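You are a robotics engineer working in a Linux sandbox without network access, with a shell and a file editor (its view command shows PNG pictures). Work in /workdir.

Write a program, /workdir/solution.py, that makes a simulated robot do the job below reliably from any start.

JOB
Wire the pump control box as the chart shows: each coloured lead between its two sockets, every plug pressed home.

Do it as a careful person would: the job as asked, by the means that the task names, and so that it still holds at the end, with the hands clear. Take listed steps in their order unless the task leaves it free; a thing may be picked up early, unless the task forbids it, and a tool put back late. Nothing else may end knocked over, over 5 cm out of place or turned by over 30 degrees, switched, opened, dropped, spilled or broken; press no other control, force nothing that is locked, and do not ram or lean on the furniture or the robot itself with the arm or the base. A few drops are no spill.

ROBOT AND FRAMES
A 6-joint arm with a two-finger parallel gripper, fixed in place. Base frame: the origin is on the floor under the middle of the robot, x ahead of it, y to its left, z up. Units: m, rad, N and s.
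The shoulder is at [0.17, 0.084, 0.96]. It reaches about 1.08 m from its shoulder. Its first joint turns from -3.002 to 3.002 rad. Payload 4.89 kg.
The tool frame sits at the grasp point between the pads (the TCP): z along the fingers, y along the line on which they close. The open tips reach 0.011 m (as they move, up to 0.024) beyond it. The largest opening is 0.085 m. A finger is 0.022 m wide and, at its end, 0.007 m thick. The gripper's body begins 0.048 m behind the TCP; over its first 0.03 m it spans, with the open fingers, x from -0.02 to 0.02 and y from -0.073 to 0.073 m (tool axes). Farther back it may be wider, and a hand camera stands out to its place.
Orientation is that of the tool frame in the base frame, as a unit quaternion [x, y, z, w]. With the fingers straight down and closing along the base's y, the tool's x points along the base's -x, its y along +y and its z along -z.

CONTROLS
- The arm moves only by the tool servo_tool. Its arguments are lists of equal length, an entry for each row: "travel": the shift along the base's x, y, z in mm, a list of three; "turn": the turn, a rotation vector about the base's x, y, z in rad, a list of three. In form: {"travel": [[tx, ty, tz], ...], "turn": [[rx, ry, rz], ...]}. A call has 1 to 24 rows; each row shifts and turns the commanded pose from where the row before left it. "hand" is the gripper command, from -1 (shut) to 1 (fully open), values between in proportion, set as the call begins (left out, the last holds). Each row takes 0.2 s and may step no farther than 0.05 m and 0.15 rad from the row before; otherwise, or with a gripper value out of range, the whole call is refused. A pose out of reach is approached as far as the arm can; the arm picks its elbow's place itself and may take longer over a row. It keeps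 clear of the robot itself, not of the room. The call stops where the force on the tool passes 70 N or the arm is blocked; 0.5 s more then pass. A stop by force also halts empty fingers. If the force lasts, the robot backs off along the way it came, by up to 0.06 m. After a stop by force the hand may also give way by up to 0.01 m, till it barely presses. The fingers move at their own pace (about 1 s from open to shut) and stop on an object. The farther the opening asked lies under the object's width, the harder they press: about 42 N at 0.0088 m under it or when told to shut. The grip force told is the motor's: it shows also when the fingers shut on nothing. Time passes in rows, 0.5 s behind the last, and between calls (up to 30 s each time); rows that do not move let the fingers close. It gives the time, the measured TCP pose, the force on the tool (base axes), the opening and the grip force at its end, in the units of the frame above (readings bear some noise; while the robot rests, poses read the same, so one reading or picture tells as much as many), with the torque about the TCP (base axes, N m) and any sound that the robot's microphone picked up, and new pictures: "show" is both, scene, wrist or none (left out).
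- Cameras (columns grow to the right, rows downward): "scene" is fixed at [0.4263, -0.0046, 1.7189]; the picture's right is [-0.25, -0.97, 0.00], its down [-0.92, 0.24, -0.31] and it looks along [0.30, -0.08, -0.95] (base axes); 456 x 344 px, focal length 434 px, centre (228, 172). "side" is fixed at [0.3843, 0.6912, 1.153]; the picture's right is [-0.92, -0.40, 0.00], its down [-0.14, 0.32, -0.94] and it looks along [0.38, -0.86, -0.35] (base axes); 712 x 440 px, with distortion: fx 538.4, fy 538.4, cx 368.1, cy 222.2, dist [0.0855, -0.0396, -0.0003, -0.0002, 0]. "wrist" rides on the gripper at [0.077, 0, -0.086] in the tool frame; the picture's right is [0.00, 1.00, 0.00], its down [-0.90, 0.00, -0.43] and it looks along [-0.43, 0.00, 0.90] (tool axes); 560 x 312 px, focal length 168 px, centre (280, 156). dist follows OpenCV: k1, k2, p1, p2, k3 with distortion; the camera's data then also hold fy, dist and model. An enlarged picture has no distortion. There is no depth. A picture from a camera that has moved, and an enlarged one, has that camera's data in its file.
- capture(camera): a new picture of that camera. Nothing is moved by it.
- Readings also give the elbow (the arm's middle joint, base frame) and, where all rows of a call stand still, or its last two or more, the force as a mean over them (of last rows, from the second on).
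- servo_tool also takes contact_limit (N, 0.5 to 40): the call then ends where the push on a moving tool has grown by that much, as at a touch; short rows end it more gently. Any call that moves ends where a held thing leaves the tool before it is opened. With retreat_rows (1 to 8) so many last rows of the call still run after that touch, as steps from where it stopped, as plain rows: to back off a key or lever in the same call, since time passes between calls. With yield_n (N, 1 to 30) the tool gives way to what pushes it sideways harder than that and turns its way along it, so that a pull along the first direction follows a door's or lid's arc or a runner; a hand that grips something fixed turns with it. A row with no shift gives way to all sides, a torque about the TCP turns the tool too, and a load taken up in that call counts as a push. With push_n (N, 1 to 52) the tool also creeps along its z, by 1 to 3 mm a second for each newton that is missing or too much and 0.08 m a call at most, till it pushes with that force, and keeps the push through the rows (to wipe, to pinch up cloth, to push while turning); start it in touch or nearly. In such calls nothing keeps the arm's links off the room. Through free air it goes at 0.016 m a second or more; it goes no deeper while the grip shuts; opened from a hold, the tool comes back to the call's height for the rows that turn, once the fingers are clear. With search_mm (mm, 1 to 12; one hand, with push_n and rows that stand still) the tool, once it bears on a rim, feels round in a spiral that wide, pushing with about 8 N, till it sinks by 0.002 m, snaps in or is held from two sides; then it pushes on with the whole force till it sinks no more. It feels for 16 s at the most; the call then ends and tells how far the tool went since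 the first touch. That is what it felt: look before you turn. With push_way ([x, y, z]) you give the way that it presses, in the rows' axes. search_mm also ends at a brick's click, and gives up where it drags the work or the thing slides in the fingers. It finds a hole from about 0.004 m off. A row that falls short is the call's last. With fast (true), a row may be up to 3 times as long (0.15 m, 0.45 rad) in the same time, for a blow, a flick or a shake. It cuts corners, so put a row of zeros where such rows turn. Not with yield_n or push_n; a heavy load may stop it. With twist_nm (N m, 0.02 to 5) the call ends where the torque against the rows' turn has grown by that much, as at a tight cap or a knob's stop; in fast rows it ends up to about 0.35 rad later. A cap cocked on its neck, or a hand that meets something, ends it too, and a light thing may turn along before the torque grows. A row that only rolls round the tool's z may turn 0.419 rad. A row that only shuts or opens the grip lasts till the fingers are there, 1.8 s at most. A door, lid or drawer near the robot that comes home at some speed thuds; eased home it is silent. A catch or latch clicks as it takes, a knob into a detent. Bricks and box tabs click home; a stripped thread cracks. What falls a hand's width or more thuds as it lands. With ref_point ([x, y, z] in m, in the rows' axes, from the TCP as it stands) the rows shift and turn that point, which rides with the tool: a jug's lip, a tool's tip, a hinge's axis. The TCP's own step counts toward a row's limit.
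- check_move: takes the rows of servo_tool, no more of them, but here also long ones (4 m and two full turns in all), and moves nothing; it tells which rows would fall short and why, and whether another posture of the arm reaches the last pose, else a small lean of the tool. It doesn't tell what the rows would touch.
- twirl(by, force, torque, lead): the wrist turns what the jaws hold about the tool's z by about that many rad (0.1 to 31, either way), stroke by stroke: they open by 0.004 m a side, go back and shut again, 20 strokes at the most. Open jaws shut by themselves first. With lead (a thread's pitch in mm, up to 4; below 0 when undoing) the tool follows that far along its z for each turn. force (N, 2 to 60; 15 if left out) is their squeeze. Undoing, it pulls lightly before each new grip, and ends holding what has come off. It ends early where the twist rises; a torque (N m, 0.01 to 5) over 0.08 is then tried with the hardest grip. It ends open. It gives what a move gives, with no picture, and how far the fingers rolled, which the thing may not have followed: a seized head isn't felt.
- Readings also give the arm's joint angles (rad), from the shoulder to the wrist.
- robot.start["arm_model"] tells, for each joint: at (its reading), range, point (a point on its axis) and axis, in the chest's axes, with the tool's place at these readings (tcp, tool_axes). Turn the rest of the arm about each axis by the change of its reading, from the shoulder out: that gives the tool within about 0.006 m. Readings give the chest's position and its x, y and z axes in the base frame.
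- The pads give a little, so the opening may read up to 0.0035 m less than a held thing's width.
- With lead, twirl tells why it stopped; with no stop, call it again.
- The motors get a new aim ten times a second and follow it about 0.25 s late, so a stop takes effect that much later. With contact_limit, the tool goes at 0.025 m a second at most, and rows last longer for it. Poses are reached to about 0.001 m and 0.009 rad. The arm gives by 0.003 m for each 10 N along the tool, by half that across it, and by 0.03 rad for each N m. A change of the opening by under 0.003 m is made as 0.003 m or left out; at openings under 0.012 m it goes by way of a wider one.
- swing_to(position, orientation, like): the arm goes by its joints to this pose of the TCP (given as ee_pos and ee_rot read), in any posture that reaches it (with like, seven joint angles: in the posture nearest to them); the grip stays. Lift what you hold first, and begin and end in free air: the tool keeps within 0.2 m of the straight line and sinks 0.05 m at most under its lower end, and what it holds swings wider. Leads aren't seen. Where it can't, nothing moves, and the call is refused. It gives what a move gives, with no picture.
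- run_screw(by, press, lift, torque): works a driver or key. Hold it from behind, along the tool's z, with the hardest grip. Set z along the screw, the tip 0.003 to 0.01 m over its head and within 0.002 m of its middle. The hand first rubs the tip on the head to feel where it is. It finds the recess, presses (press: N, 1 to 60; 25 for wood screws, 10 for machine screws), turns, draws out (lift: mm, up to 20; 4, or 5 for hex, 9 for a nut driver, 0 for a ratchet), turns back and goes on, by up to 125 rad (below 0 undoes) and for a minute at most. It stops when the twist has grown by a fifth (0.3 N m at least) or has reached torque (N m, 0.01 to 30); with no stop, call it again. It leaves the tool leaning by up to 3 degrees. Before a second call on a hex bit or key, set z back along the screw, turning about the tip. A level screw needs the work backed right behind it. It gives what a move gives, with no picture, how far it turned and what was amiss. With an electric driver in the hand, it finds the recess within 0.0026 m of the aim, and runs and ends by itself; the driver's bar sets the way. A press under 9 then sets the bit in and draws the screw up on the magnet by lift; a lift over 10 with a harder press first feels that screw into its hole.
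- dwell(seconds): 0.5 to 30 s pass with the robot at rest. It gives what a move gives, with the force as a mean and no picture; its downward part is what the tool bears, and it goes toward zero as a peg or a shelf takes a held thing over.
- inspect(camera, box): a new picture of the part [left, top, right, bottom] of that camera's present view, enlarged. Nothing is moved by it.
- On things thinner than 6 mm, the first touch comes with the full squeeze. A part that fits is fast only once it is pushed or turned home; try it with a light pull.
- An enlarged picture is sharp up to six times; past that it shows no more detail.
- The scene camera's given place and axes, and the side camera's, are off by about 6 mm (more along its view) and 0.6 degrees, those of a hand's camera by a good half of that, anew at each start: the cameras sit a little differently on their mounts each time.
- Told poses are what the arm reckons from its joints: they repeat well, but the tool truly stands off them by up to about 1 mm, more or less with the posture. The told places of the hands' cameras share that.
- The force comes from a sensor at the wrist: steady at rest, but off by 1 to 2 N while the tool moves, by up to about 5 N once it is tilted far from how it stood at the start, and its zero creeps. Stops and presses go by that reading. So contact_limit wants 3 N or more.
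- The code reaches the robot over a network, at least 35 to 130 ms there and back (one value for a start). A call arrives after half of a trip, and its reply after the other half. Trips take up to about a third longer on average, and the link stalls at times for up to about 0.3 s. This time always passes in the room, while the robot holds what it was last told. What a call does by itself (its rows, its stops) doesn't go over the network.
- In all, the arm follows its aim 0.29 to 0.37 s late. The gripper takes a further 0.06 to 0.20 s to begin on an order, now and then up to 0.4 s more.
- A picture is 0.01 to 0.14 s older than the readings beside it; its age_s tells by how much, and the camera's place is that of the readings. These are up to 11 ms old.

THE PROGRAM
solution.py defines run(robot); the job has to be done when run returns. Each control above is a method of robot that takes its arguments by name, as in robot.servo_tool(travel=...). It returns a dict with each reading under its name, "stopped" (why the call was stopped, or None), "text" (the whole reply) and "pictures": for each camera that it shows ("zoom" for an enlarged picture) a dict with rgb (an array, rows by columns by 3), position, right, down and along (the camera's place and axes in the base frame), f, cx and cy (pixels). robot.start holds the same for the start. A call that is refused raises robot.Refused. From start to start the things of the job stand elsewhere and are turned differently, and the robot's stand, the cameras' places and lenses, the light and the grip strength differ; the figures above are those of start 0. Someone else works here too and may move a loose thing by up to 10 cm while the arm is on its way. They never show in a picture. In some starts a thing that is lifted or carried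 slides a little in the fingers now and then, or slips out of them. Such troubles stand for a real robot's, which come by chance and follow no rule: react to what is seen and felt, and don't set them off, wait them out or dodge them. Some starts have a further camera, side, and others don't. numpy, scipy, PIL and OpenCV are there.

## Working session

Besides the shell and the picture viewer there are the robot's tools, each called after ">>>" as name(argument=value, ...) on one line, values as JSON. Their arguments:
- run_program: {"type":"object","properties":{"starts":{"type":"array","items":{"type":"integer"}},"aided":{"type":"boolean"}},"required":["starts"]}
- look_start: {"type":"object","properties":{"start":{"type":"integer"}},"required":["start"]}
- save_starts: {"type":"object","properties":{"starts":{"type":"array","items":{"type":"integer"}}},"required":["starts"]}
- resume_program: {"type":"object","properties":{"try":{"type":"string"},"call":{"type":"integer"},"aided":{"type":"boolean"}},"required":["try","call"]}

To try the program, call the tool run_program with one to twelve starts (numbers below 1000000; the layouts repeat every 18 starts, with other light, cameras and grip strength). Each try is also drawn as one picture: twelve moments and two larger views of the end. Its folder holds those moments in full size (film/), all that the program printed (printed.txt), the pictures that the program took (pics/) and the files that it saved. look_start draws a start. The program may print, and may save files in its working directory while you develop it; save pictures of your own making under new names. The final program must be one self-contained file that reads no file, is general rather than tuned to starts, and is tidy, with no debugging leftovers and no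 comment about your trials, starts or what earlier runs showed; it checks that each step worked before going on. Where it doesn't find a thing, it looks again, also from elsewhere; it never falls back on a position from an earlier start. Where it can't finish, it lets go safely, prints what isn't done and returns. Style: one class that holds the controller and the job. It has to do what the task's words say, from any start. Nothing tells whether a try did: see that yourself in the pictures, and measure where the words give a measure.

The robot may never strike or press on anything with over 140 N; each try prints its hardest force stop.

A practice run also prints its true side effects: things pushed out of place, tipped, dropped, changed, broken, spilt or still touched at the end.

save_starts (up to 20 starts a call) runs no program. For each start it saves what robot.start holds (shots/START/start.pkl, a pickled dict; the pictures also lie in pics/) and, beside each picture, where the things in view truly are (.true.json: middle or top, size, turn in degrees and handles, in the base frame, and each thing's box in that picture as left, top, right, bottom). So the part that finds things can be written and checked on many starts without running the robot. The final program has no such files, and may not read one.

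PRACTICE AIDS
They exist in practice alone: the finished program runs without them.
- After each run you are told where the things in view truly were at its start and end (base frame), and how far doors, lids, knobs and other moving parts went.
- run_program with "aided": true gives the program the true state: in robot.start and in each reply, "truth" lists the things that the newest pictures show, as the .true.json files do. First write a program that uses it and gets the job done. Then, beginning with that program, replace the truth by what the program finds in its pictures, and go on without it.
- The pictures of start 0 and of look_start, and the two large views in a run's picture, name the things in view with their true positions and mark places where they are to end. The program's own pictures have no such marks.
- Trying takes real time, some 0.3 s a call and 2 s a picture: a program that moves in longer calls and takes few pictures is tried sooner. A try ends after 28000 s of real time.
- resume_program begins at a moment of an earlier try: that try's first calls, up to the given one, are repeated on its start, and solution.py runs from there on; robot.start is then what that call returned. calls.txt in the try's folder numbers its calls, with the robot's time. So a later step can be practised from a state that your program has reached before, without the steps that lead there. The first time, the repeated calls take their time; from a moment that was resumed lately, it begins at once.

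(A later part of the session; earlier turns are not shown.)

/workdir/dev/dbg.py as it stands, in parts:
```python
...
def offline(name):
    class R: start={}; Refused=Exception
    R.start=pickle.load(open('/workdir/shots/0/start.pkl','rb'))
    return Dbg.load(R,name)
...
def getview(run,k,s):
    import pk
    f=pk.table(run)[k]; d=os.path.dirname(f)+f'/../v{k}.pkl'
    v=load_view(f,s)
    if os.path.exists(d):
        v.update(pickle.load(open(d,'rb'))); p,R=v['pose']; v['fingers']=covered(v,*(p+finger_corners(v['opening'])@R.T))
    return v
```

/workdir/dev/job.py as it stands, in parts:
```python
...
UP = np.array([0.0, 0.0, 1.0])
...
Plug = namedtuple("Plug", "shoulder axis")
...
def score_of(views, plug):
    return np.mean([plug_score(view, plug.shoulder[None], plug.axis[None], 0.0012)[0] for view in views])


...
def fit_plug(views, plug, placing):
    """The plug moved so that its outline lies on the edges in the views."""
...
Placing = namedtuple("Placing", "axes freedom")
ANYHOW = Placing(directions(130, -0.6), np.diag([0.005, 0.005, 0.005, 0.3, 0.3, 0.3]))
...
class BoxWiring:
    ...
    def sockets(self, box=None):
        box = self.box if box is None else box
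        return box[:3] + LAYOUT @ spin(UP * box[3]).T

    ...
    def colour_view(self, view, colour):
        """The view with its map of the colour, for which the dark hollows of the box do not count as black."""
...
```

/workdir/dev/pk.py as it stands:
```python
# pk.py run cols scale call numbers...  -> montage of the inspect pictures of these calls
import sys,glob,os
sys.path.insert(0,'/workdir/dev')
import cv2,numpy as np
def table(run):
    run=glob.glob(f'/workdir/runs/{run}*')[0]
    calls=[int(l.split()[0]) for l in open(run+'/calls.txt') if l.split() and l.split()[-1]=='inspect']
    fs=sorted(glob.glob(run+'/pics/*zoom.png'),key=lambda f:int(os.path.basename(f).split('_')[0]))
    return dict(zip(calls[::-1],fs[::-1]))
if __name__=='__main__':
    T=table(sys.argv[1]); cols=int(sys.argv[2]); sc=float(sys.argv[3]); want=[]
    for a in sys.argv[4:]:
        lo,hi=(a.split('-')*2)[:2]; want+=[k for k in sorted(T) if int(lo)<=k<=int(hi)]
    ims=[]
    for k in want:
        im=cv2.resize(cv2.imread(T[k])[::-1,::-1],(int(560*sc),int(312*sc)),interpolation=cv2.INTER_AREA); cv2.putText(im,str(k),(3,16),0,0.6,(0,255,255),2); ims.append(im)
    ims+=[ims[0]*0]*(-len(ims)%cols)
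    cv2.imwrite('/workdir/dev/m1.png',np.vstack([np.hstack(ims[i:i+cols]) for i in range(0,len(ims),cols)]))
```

```bash
cd /workdir; grep -n -m1 CHECK runs/016_start2/log.txt; head -130 runs/016_start2/log.txt | cut -c1-230
```

```text
137:#470 CHECK bro:0.58@0 bro:0.98@0 red:0.73@0 red:0.73@0 ora:0.79@0 ora:0.81@0 gre:0.58@0 gre:0.51@0 blu:0.77@0 blu:0.93@0 bla:0.11@10! bla:0.14@1! bla:0.41@0
#21 survey brown:0.98,0.97,0.49 red:0.99,0.98,0.60 orange:0.96,0.95,0.62 green:1.00,1.00,0.47 blue:1.00,0.99,0.59 purple:1.00,1.00,0.47 black:0.92,0.91,0.58
== 016_start2_black call 21
#25 look black [  56. -278.  -36.] (70, 50) ['0.75 (27 -285 -36|0.55 -0.84 0.00)', '0.71 (62 -262 -36|0.55 -0.84 0.00)']
#31  take True [  27. -285.  -36.] 75 33 0.0057 0.012
#35    servo err 29.4 t=54.5 at=[  -0.1 -359.4  -33.5] F=[-0.3, -0.7, 0.6] T=[0.09, -0.02, -0.01] open=0.012 stop=stopped in row 1: the force on the tool changed by as much as was asked; the commanded pose now lies on the row's li
#37 put down t=58.2 at=[  -0.6 -414.8   16.2] F=[-0.1, -0.1, 0.2] T=[0.02, 0.02, -0.02] open=0.0248 stop=None []
#37  laid (-0 -360 -36|0.00 -1.00 0.00) 2.9
#41 look black [   0. -372.  -36.] (70, 50) ['0.66 (0 -359 -36|-0.01 -1.00 0.00)', '0.64 (19 -356 -36|0.27 -0.96 0.00)']
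#45    servo err 3.4 t=72.7 at=[  -0.1 -389.8  -15.3] F=[-1.7, -1.1, 1.7] T=[-0.06, -0.09, -0.21] open=0.0248 stop=stopped in row 1: the force on the tool changed by as much as was asked; the commanded pose now lies on the row's l
#46  take False [   0. -359.  -36.] 35 0 0.0057 0.0248
#50 look black [   8. -370.  -36.] (70, 50) ['0.65 (20 -356 -36|0.26 -0.97 0.00)', '0.59 (0 -359 -36|-0.01 -1.00 0.00)']
#54    servo err 2.6 t=89.8 at=[  27.5 -383.4  -13.9] F=[-0.9, -1.0, 1.3] T=[0.04, -0.07, -0.14] open=0.0248 stop=stopped in row 1: the force on the tool changed by as much as was asked; the commanded pose now lies on the row's li
#55  take False [  20. -356.  -36.] 45 15 0.0057 0.0248
#59 look black [  16. -369.  -36.] (70, 50) ['0.60 (0 -359 -36|-0.00 -1.00 0.00)', '0.52 (20 -356 -36|0.26 -0.96 0.00)']
#68 survey brown:0.97,0.95,0.54 red:0.99,0.98,0.60 orange:0.96,0.96,0.55 green:1.00,1.00,0.46 blue:1.00,0.99,0.62 purple:1.00,1.00,0.49 black:0.82,0.79,0.52
#72 look black [   8. -369.  -36.] (70, 50) ['0.58 (-0 -359 -36|-0.01 -1.00 0.00)', '0.54 (20 -356 -36|0.26 -0.97 0.00)']
#77    servo err 3.8 t=131.5 at=[  -0.2 -388.5  -14.7] F=[-1.7, -0.8, 1.8] T=[-0.02, -0.09, -0.18] open=0.0256 stop=stopped in row 1: the force on the tool changed by as much as was asked; the commanded pose now lies on the row's 
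#78  take False [   0. -359.  -36.] 35 0 0.0057 0.0256
#82 look black [   8. -370.  -36.] (70, 50) ['0.54 (21 -356 -36|0.26 -0.97 0.00)']
#91 survey brown:0.98,0.93,0.54 red:0.99,0.98,0.56 orange:0.95,0.94,0.58 green:1.00,1.00,0.47 blue:1.00,0.99,0.62 purple:1.00,1.00,0.57 black:0.90,0.79,0.53
#95 look black [   7. -369.  -36.] (70, 50) ['0.54 (21 -356 -36|0.25 -0.97 0.00)', '0.48 (-0 -359 -36|-0.01 -1.00 0.00)']
#99 look black [-244. -525.  -36.] (70, 50) []
#105  take True [  21. -356.  -36.] 45 15 0.0057 0.012
#110  partner (array([  2., -30., -29.]), array([-0.03, -0.21,  0.98])) []
  seat overload OUT 0 spot [  57. -117.    0.]
#116  press 207.5 [ 54.2 -61.7   0.3] ['went: [-0.0012, -0.0001, -0.0089]', 'heard: snap']
#122 look black [  57. -117.   22.] (22, 13) ['0.71 (50 -120 9|0.01 0.21 0.98)']
#127  take True [  50. -120.    9.] 35 -2 0.0057 0.012
  seat motor COM 0 spot [  57. -117.    0.]
#131  press 231.0 [  58.6 -115.8   -0.1] ['went: [-0.0009, 0.0003, -0.0075]', 'heard: snap']
DONE black True 234.9
== 016_start2_red call 133
#137 look red [ 26. 264. -36.] (70, 50) ['0.97 (47 240 -36|0.42 0.91 0.00)', '0.96 (10 258 -36|0.41 0.91 0.00)']
#142  take True [ 10. 258. -36.] 75 -24 0.0057 0.012
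#146    servo err 26.7 t=260.1 at=[-39.5 300.6 -35.6] F=[0.7, 0.4, 1.4] T=[-0.02, 0.03, 0.0] open=0.012 stop=stopped in row 1: the force on the tool changed by as much as was asked; the commanded pose now lies on the row's line, a
#148 put down t=264.0 at=[-67.5 347.4  13.1] F=[0.8, 0.4, 0.1] T=[-0.02, 0.07, -0.03] open=0.0248 stop=None []
#148  laid (-40 300 -36|-0.50 0.87 0.00) 3.3
#152 look red [-46. 310. -36.] (70, 50) ['1.00 (-39 302 -36|-0.57 0.82 0.00)', '0.99 (11 366 -36|-0.89 0.46 0.00)']
#157  take True [ 11. 366. -36.] 35 63 0.0057 0.012
#163  partner (array([  7.,  30., -27.]), array([-0.18,  0.14,  0.97])) []
  seat overload IN 0 spot [54. 27.  0.]
#169  press 308.1 [ 52.3 -23.9   0.1] ['went: [-0.0022, 0.0003, -0.0097]', 'heard: snap']
#175 look red [54. 27. 22.] (22, 13) ['1.00 (48 29 9|0.13 -0.16 0.98)']
#180  take True [48. 29.  9.] 35 0 0.0057 0.012
  seat switch OUT 0 spot [54. 27.  0.]
#184  press 332.1 [53.2 24.  -0.1] ['went: [-0.0008, 0.0005, -0.0078]', 'heard: snap']
DONE red True 335.8
== 016_start2_brown call 186
#190 look brown [156. 235. -36.] (70, 50) ['0.97 (142 224 -36|0.05 1.00 0.00)', '0.92 (184 221 -36|0.06 1.00 0.00)']
#195  take True [142. 224. -36.] 105 -3 0.0057 0.012
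#199    servo err 30.3 t=360.7 at=[-39.4 300.2 -32. ] F=[-0.7, -0.3, 1.6] T=[0.01, -0.07, 0.01] open=0.012 stop=stopped in row 1: the force on the tool changed by as much as was asked; the commanded pose now lies on the row's line
#201 put down t=364.4 at=[-26.4 276.7  16.5] F=[-0.2, -0.6, 0.6] T=[0.06, -0.01, -0.01] open=0.0248 stop=None []
#201  laid (-40 300 -36|-0.50 0.87 0.00) 3.5
#205 look brown [-46. 310. -36.] (70, 50) ['0.97 (-39 300 -36|-0.51 0.86 0.00)', '0.94 (-16 309 -36|-0.30 0.95 0.00)']
#210  take True [-39. 300. -36.] 35 30 0.0057 0.012
#215  partner (array([ 11., -29., -28.]), array([-0.18, -0.15,  0.97])) []
  seat mains L 0 spot [51. 60.  0.]
#221  press 406.4 [ 52.2 116.2  -0. ] ['went: [-0.0003, -0.0001, -0.0078]', 'heard: snap']
#227 look brown [51. 60. 22.] (22, 13) ['1.00 (51 62 9|0.19 0.16 0.97)']
#232  take True [51. 62.  9.] 35 -11 0.0057 0.0132
  seat switch IN 0 spot [51. 60.  0.]
#236  press 431.2 [53.8 62.  -0.4] ['went: [-0.001, 0.0002, -0.0082]', 'heard: snap']
DONE brown True 435.0
== 016_start2_orange call 238
#242 look orange [ -17. -217.  -36.] (70, 50) ['1.00 (-32 -207 -36|0.09 -1.00 0.00)', '0.99 (10 -203 -36|0.10 -1.00 0.00)']
#247  take True [ -32. -207.  -36.] 35 5 0.0057 0.012
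#252  partner (array([ 35.,  26., -52.]), array([-0.09,  0.06,  0.99])) []
  seat motor START 30 spot [-15. -48.   0.]
#258  press 475.7 [  15.5 -116.     0.3] ['went: [-0.0015, -0.0009, -0.0082]', 'heard: snap']
#264 look orange [-15. -48.  22.] (22, 13) ['0.86 (-14 -39 8|0.64 -0.19 0.75)']
#269  take True [-14. -39.   8.] 35 -4 0.0057 0.012
  seat capacitor C 0 spot [-15. -48.   0.]
#273  press 501.5 [-26.3 -45.9   0.5] ['went: [-0.0007, -0.0001, -0.0081]', 'heard: snap']
DONE orange True 505.2
== 016_start2_blue call 275
#279 look blue [-28. 176. -36.] (70, 50) ['1.00 (-17 160 -36|0.22 0.97 0.00)', '0.98 (-58 170 -36|0.22 0.97 0.00)']
#284  take True [-58. 170. -36.] 35 -13 0.0057 0.012
#289  partner (array([  1., -27., -30.]), array([ 0.47, -0.33,  0.82])) []
  seat mains N -15 spot [-21.  48.   0.]
#295  press 548.1 [ -5.2 116.    0.8] ['went: [-0.0018, 0.0002, -0.0096]', 'heard: snap']
#301 look blue [-21.  48.  22.] (22, 13) ['1.00 (-10 48 9|0.13 0.27 0.95)']
#306  take True [-10.  48.   9.] 35 -6 0.0057 0.012
  seat capacitor A 0 spot [-21.  48.   0.]
#310  press 572.2 [-25.9  46.1  -0.2] ['went: [-0.0016, 0.0001, -0.0081]', 'heard: snap']
DONE blue True 576.1
== 016_start2_purple call 312
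#316 look purple [-169. -108.  -36.] (70, 50) ['1.00 (-192 -88 -36|-0.31 -0.95 0.00)', '1.00 (-152 -101 -36|-0.31 -0.95 0.00)']
#321  take True [-192.  -88.  -36.] 35 -18 0.0057 0.012
#327  partner (array([  56.,  -14., -120.]), array([-0.14, -0.21,  0.97])) []
  seat capacitor B 0 spot [ -27. -117.    0.]
#333  press 618.1 [-27.6  -0.   -0. ] ['went: [-0.0014, 0.0004, -0.0079]', 'heard: snap']
#339 look purple [ -27. -117.   22.] (22, 13) ['0.90 (-12 -95 5|0.67 0.66 0.35)']
#346    servo err 38.2 t=640.7 at=[ -0.9 -83.   39.3] F=[-0.3, 0.6, -2.3] T=[-0.08, 0.13, 0.05] open=0.0248 stop=stopped in row 1: the force on the tool changed by as much as was asked; the commanded pose now lies on the row's lin
#347    servo err 19.4 t=642.6 at=[  4.1 -77.8  39.1] F=[-0.1, 0.1, -1.9] T=[0.03, 0.13, 0.02] open=0.0248 stop=stopped in row 2: the force on the tool changed by as much as was asked; the commanded pose now lies on the row's line
#348    servo err 43.1 t=643.8 at=[  3.4 -79.2  40.7] F=[-0.8, 0.1, -3.9] T=[0.0, 0.2, 0.02] open=0.0248 stop=stopped in row 1: the force on the tool changed by as much as was asked; the commanded pose now lies on the row's line, 
#349    servo err 21.7 t=645.6 at=[  8.  -73.8  38.1] F=[0.1, 0.0, -2.4] T=[0.02, 0.18, -0.02] open=0.0248 stop=stopped in row 2: the force on the tool changed by as much as was asked; the commanded pose now lies on the row's line
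#350    servo err 43.2 t=646.8 at=[  6.8 -75.6  39.5] F=[-0.6, 0.2, -3.3] T=[0.03, 0.19, -0.01] open=0.0248 stop=stopped in row 1: the force on the tool changed by as much as was asked; the commanded pose now lies on the row's lin
#351    servo err 23.0 t=648.5 at=[ 11.2 -71.8  36. ] F=[0.2, 0.0, -1.9] T=[0.06, 0.16, 0.0] open=0.0248 stop=stopped in row 2: the force on the tool changed by as much as was asked; the commanded pose now lies on the row's line, 
#351  take False [-12. -95.   5.] 45 44 0.0057 0.0248
#352    servo err 0.6 t=653.2 at=[-110.1  -35.9  120.9] F=[0.2, 0.6, 1.3] T=[0.1, 0.11, -0.1] open=0.0248 stop=None ['heard: pop']
#355 look purple [ -4. -87.   9.] (22, 13) ['0.77 (-37 -89 5|0.77 0.63 -0.06)', '0.65 (-4 -78 -7|-0.83 0.03 0.56)']
#355 FREE purple capacitor B
#359 look purple [-27.  -0.  12.] (22, 13) ['0.97 (-27 -0 -0|0.02 -0.00 1.00)', '0.89 (-35 -92 3|0.72 0.70 0.02)']
#364  take True [-27.  -0.  -0.] 35 2 0.0057 0.0124
#365    servo err 0.7 t=669.8 at=[-27.6  -0.3  69.4] F=[-0.4, -0.2, 0.8] T=[0.07, 0.02, -0.03] open=0.0124 stop=None ['heard: pop']
#369  partner (array([  43.,  -14., -120.]), array([-0.14, -0.21,  0.97])) []
  seat capacitor B 0 spot [ -48. -117.    0.]
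#375  press 691.2 [-26.2   0.1  -0.6] ['went: [-0.0004, 0.0005, -0.0076]', 'heard: snap']
#381 look purple [ -48. -117.   22.] (22, 13) []
#385 look purple [ -48. -117.   22.] (62, 45) ['0.88 (-43 -83 -29|0.86 0.22 0.45)']
#385 FREE purple capacitor B
#389 look purple [-27.  -0.  12.] (22, 13) ['1.00 (-27 -0 -0|-0.01 0.00 1.00)']
#394  take True [-27.  -0.  -0.] 35 -1 0.0057 0.012
#395    servo err 0.7 t=719.2 at=[-26.8   0.   70.4] F=[0.1, -0.1, 0.8] T=[0.06, 0.11, -0.04] open=0.012 stop=None ['heard: pop']
#399  partner (array([  43.,  -12., -122.]), array([-0.13, -0.21,  0.97])) []
  seat capacitor B 0 spot [ -27. -117.    0.]
#405  press 741.0 [-26.3   0.   -0.5] ['went: [-0.0013, 0.0003, -0.0082]', 'heard: snap']
#411 look purple [ -27. -117.   22.] (22, 13) ['0.81 (-9 -96 5|0.61 0.70 0.37)']
#415    servo err 8.2 t=758.8 at=[  7.  -85.6  38.5] F=[0.4, 0.3, -0.6] T=[-0.11, 0.09, 0.04] open=0.0248 stop=stopped in row 1: the force on the tool changed by as much as was asked; the commanded pose now lies on the row's line,
#416  take False [ -9. -96.   5.] 35 74 0.0057 0.0248
#420 look purple [ -1. -88.   9.] (22, 13) ['0.86 (-27 -102 6|0.73 0.69 -0.01)']
#420 FREE purple capacitor B
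DONE purple False 768.5
== 016_start2_green call 420
#424 look green [-192.  227.  -36.] (70, 50) ['1.00 (-202 211 -36|-0.30 0.96 0.00)', '1.00 (-162 223 -36|-0.29 0.96 0.00)']
#429  take True [-202.  211.  -36.] 35 17 0.0057 0.012
#435  partner (array([  47.,   30., -228.]), array([-0.  ,  0.06,  1.  ])) []
  seat mains E -90 spot [-189.   60.  -42.]
#441  press 820.2 [-62.  116.    0.4] ['went: [-0.0002, 0.0013, -0.0081]', 'heard: snap']
#447 look green [-189.   60.  -20.] (70, 50) ['1.00 (-185 47 -36|0.86 0.17 0.47)']
```

```bash
cd /workdir; python3 dev/pk.py 016_start2 3 0.9 39-44 337-341 445-450 455-470
```

```text
(no output)
```

View /workdir/dev/m1.png

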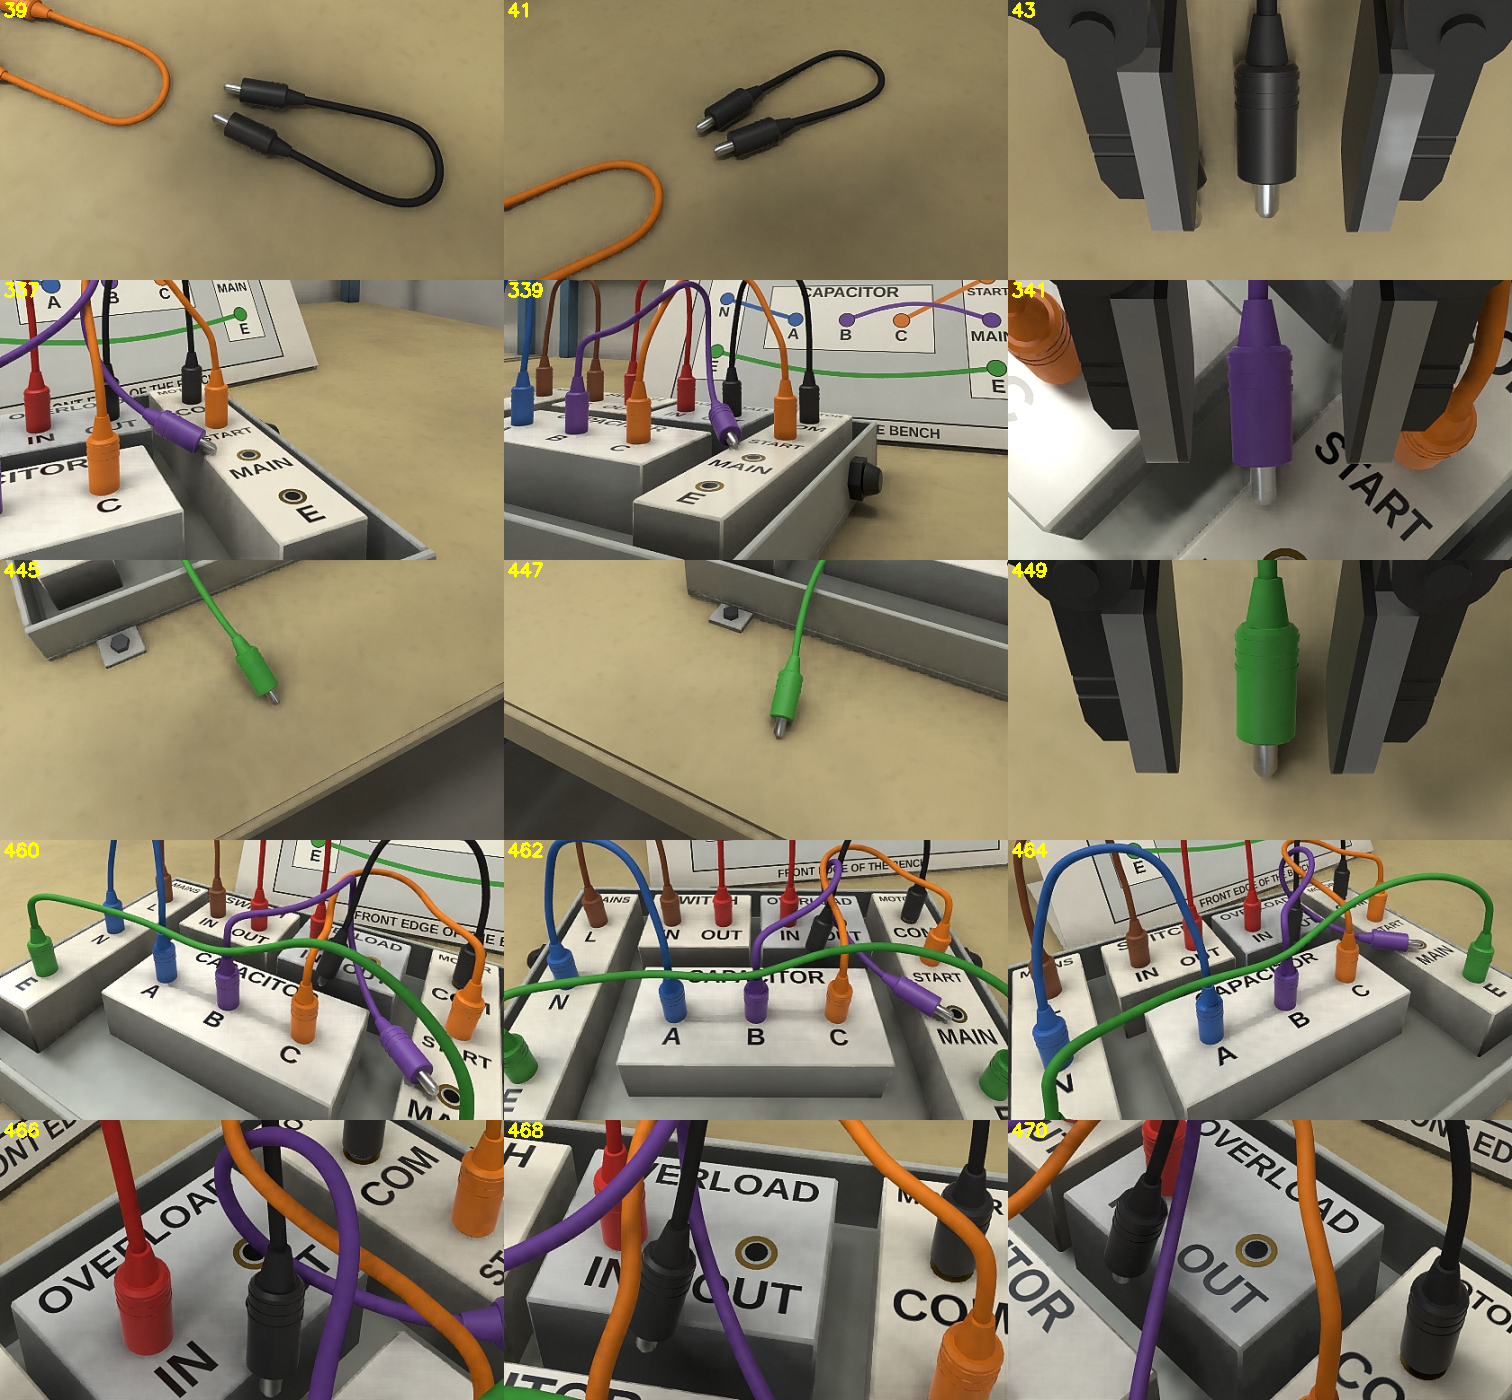

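```bash
cd /workdir; grep -n -E "green|press|pop|CHECK|FREE" runs/016_start2/log.txt | awk -F: '$1>137' | cut -c1-200 | tail -42; python3 dev/pk.py 016_start2 3 0.9 1140-1160
```

```text
160:#564 FREE black motor COM
166:#591    servo err 0.3 t=1056.2 at=[  58.2 -115.7   69.9] F=[-0.6, -1.0, 0.1] T=[0.08, -0.02, -0.08] open=0.0124 stop=None ['heard: pop']
169:#603  press 1083.2 [  57.7 -115.7   -3.1] ['went: [0.0004, -0.0012, -0.0076]', 'heard: snap']
180:#650 FREE black motor COM
184:#665    servo err 0.6 t=1178.8 at=[  57.  -115.9   70.3] F=[-1.1, -1.3, 0.2] T=[0.11, -0.09, -0.14] open=0.0124 stop=None ['heard: pop']
187:#682  press 1213.0 [  57.3 -115.6    0.3] ['went: [0.0, -0.0014, -0.0093]', 'heard: snap']
207:#770 FREE black motor COM
223:#829    servo err 0.9 t=1444.7 at=[-27.6   0.4  69.1] F=[0.0, -0.5, 0.6] T=[0.19, 0.13, 0.04] open=0.012 stop=None ['heard: pop']
224:#830    servo err 0.9 t=1447.3 at=[-149.3  -58.4  225.6] F=[0.4, -0.5, 0.8] T=[0.15, 0.2, 0.01] open=0.012 stop=None ['heard: pop']
227:#839  press 1469.8 [ -26.6 -115.1   -0. ] ['went: [0.0005, -0.0015, -0.0085]', 'heard: snap']
231:#854  press 1500.2 [-26.5  -0.1   0.3] ['went: [-0.0014, -0.0001, -0.0082]', 'heard: snap']
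234:#868 FREE green mains E
235:#868 CHECK bro:0.58@0 bro:0.98@0 red:0.78@0 red:0.76@0 ora:0.77@1 ora:0.84@1 gre:0.00@-2! gre:0.00@-2! gre:0.47@2 blu:0.96@0 blu:1.00@0 pur:0.64@1 pur:0.99@0
239:#885 survey black:0.59,0.51,0.38 green:0.79,0.40,0.37
249:#928 survey black:0.65,0.55,0.50 green:0.84,0.44,0.36
254:#947    servo err 1.1 t=1648.8 at=[  59.1 -116.8   70.3] F=[-0.4, -2.0, 0.7] T=[0.14, -0.02, -0.05] open=0.0128 stop=None ['heard: pop']
269:#994 survey black:0.80,0.69,0.57 green:0.79,0.45,0.41
275:#1021 survey black:0.81,0.71,0.44 green:0.80,0.38,0.36
280:#1045 survey black:0.77,0.73,0.57 green:0.84,0.48
286:#1072 survey black:0.76,0.70,0.52 green:0.83,0.50,0.30
300:== 016_start2_green call 1118
301:#1122 look green [-40. -90.   6.] (22, 13) ['0.79 (-31 -82 -10|-0.11 -0.51 0.86)', '0.59 (-91 -101 12|0.69 -0.45 0.56)']
304:#1131 look green [-32. -89.   0.] (22, 13) ['0.62 (-32 -82 -10|-0.08 -0.53 0.85)']
305:#1135 look green [-32. -89.   0.] (62, 45) ['0.83 (-32 -82 -10|-0.11 -0.51 0.85)', '0.75 (-34 -83 -5|0.73 -0.30 -0.61)']
309:#1144  press 2001.6 [-61.5 115.    0.4] ['went: [-0.0006, 0.0012, -0.0086]', 'heard: snap']
310:DONE green True 2005.5
312:#1158 FREE green motor E
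313:#1158 CHECK bro:0.54@1 bro:0.76@0 red:0.68@0 red:0.65@0 ora:0.63@1 ora:0.71@0 gre:0.58@0 gre:0.43@3! gre:0.94@3! blu:0.81@0 blu:1.00@0 pur:0.84@1 pur:0.99@0
```

View /workdir/dev/m1.png

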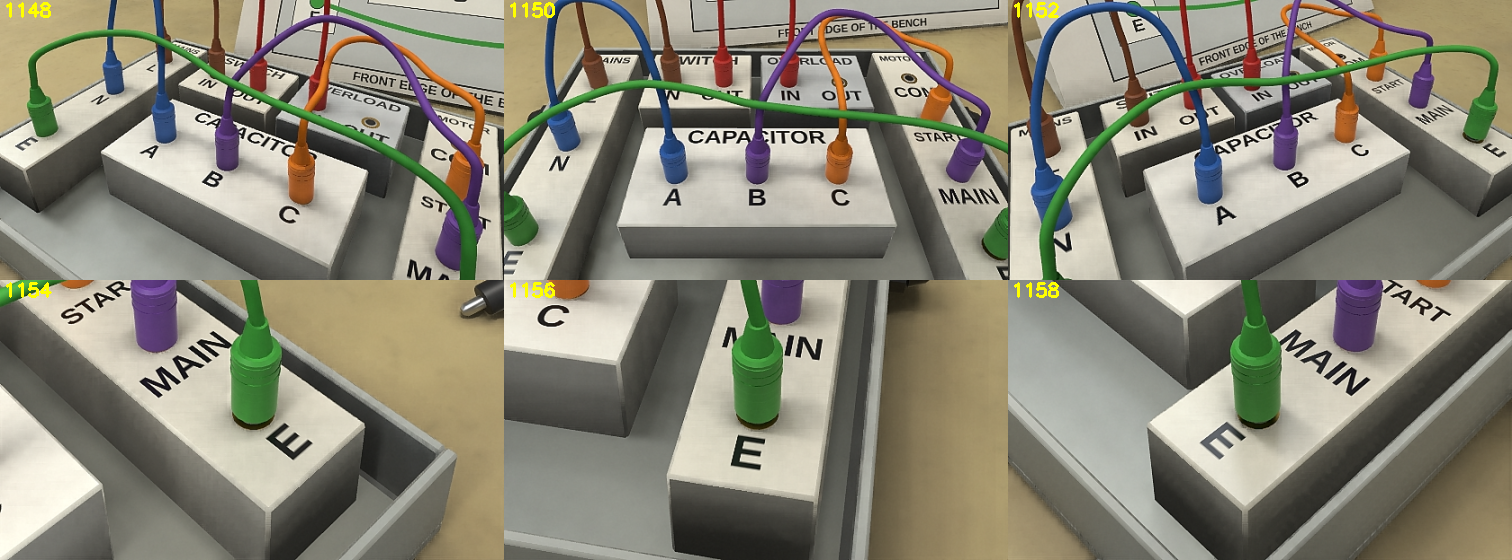

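```bash
cd /workdir; cat > dev/t16.py <<'E'
import sys; sys.path.insert(0,'/workdir/dev')
from dbg import *
import pk
IN=Placing(UP[None],ANYHOW.freedom[[2]])
for run,ks in (('016_start0',range(358,366)),('016_start0',range(1018,1028)),('016_start2',range(459,465)),('016_start2',range(1147,1153)),('016_start2',range(1153,1159))):
    s=offline(run+'_check'); T=pk.table(run); vs=[getview(run,k,s) for k in ks if k in T][:3]; out=[]
    for c,pair in s.wiring.items():
        cv=[s.colour_view(v,c) for v in vs]
        for k in pair:
            p=fit_plug(cv,Plug(s.sockets()[k],UP),IN); out.append('%s %.1f(%s)'%(c[:3],(p.shoulder[2]-s.box[2])*1000,' '.join('%.1f'%score_of([v],p) for v in cv)))
    print(run,len(vs),s.box[2].round(4),*out,sep='  ')
E
python3 dev/t16.py
```

```text
016_start0  3  0.7816  bro 0.5(0.6 0.9 0.5)  bro 0.8(0.7 0.6 0.8)  red 0.8(0.8 0.9 0.5)  red 0.9(0.6 0.7 0.9)  ora 0.8(0.8 0.9 0.6)  ora 0.7(0.8 0.7 0.8)  gre 0.6(1.0 0.7 0.1)  gre 0.3(0.0 0.5 1.0)  blu 0.6(0.7 0.7 0.8)  blu 0.5(0.9 0.9 0.9)  pur 0.0(0.0 0.0 0.0)  pur 0.4(0.9 0.9 0.9)  bla 0.5(0.2 0.4 0.2)  bla 0.5(0.1 0.2 0.1)
016_start0  3  0.7816  bro 0.3(0.6 1.0 0.6)  bro 0.8(0.7 0.7 0.8)  red 0.8(0.7 0.9 0.6)  red 0.6(0.7 0.7 1.0)  ora 0.5(0.6 0.6 0.6)  ora 0.5(0.7 0.7 0.7)  gre 0.1(0.9 0.8 -0.0)  gre 0.1(0.0 0.5 1.0)  blu -0.1(0.8 1.0 0.9)  blu 0.5(0.8 0.7 0.7)  pur 0.2(0.4 0.5 0.6)  pur 0.1(0.7 0.7 0.8)  bla 0.3(0.1 0.2 0.1)  bla 0.1(0.1 0.1 0.1)
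016_start2  3  0.7825  bro 0.3(0.3 1.0 0.5)  bro 0.1(1.0 1.0 1.0)  red 0.2(0.7 1.0 0.5)  red 0.2(0.5 0.7 1.0)  ora 0.1(0.9 0.7 0.7)  ora 0.1(0.8 0.7 0.9)  gre 0.1(1.0 0.7 0.1)  gre -0.1(0.0 0.5 1.0)  blu 0.3(0.7 0.7 0.8)  blu -0.2(0.9 0.9 0.9)  pur 0.0(0.0 0.0 -0.0)  pur -0.3(0.9 0.9 0.9)  bla 1.7(0.1 0.0 0.0)  bla -0.1(0.3 0.5 0.4)
016_start2  3  0.7825  bro 0.4(0.2 1.0 0.5)  bro -0.0(0.7 0.8 0.7)  red 0.3(0.7 1.0 0.4)  red 0.2(0.6 0.7 0.8)  ora 0.2(0.4 0.7 0.7)  ora 0.0(0.6 0.6 0.9)  gre 0.1(1.0 0.7 0.1)  gre 1.6(0.0 0.4 0.8)  blu 0.1(1.0 0.8 0.7)  blu -0.1(1.0 1.0 1.0)  pur 0.4(0.6 0.9 1.0)  pur -0.3(1.0 1.0 1.0)  bla -0.2(0.2 0.2 0.1)  bla 0.1(0.1 0.1 0.0)
016_start2  3  0.7825  bro 0.0(0.0 0.0 0.0)  bro 0.0(0.0 0.0 0.0)  red 0.0(0.0 0.0 0.0)  red 0.0(0.0 0.0 0.0)  ora 0.6(0.1 0.0 0.1)  ora -0.4(0.0 0.2 0.0)  gre 0.0(0.0 0.0 0.0)  gre 2.1(0.9 1.0 0.9)  blu 0.0(0.0 0.0 0.0)  blu 0.0(0.0 0.0 0.0)  pur 0.1(0.7 0.4 0.8)  pur 0.0(0.0 0.0 0.0)  bla 0.0(0.0 0.0 0.0)  bla 0.0(0.0 0.0 0.0)
```

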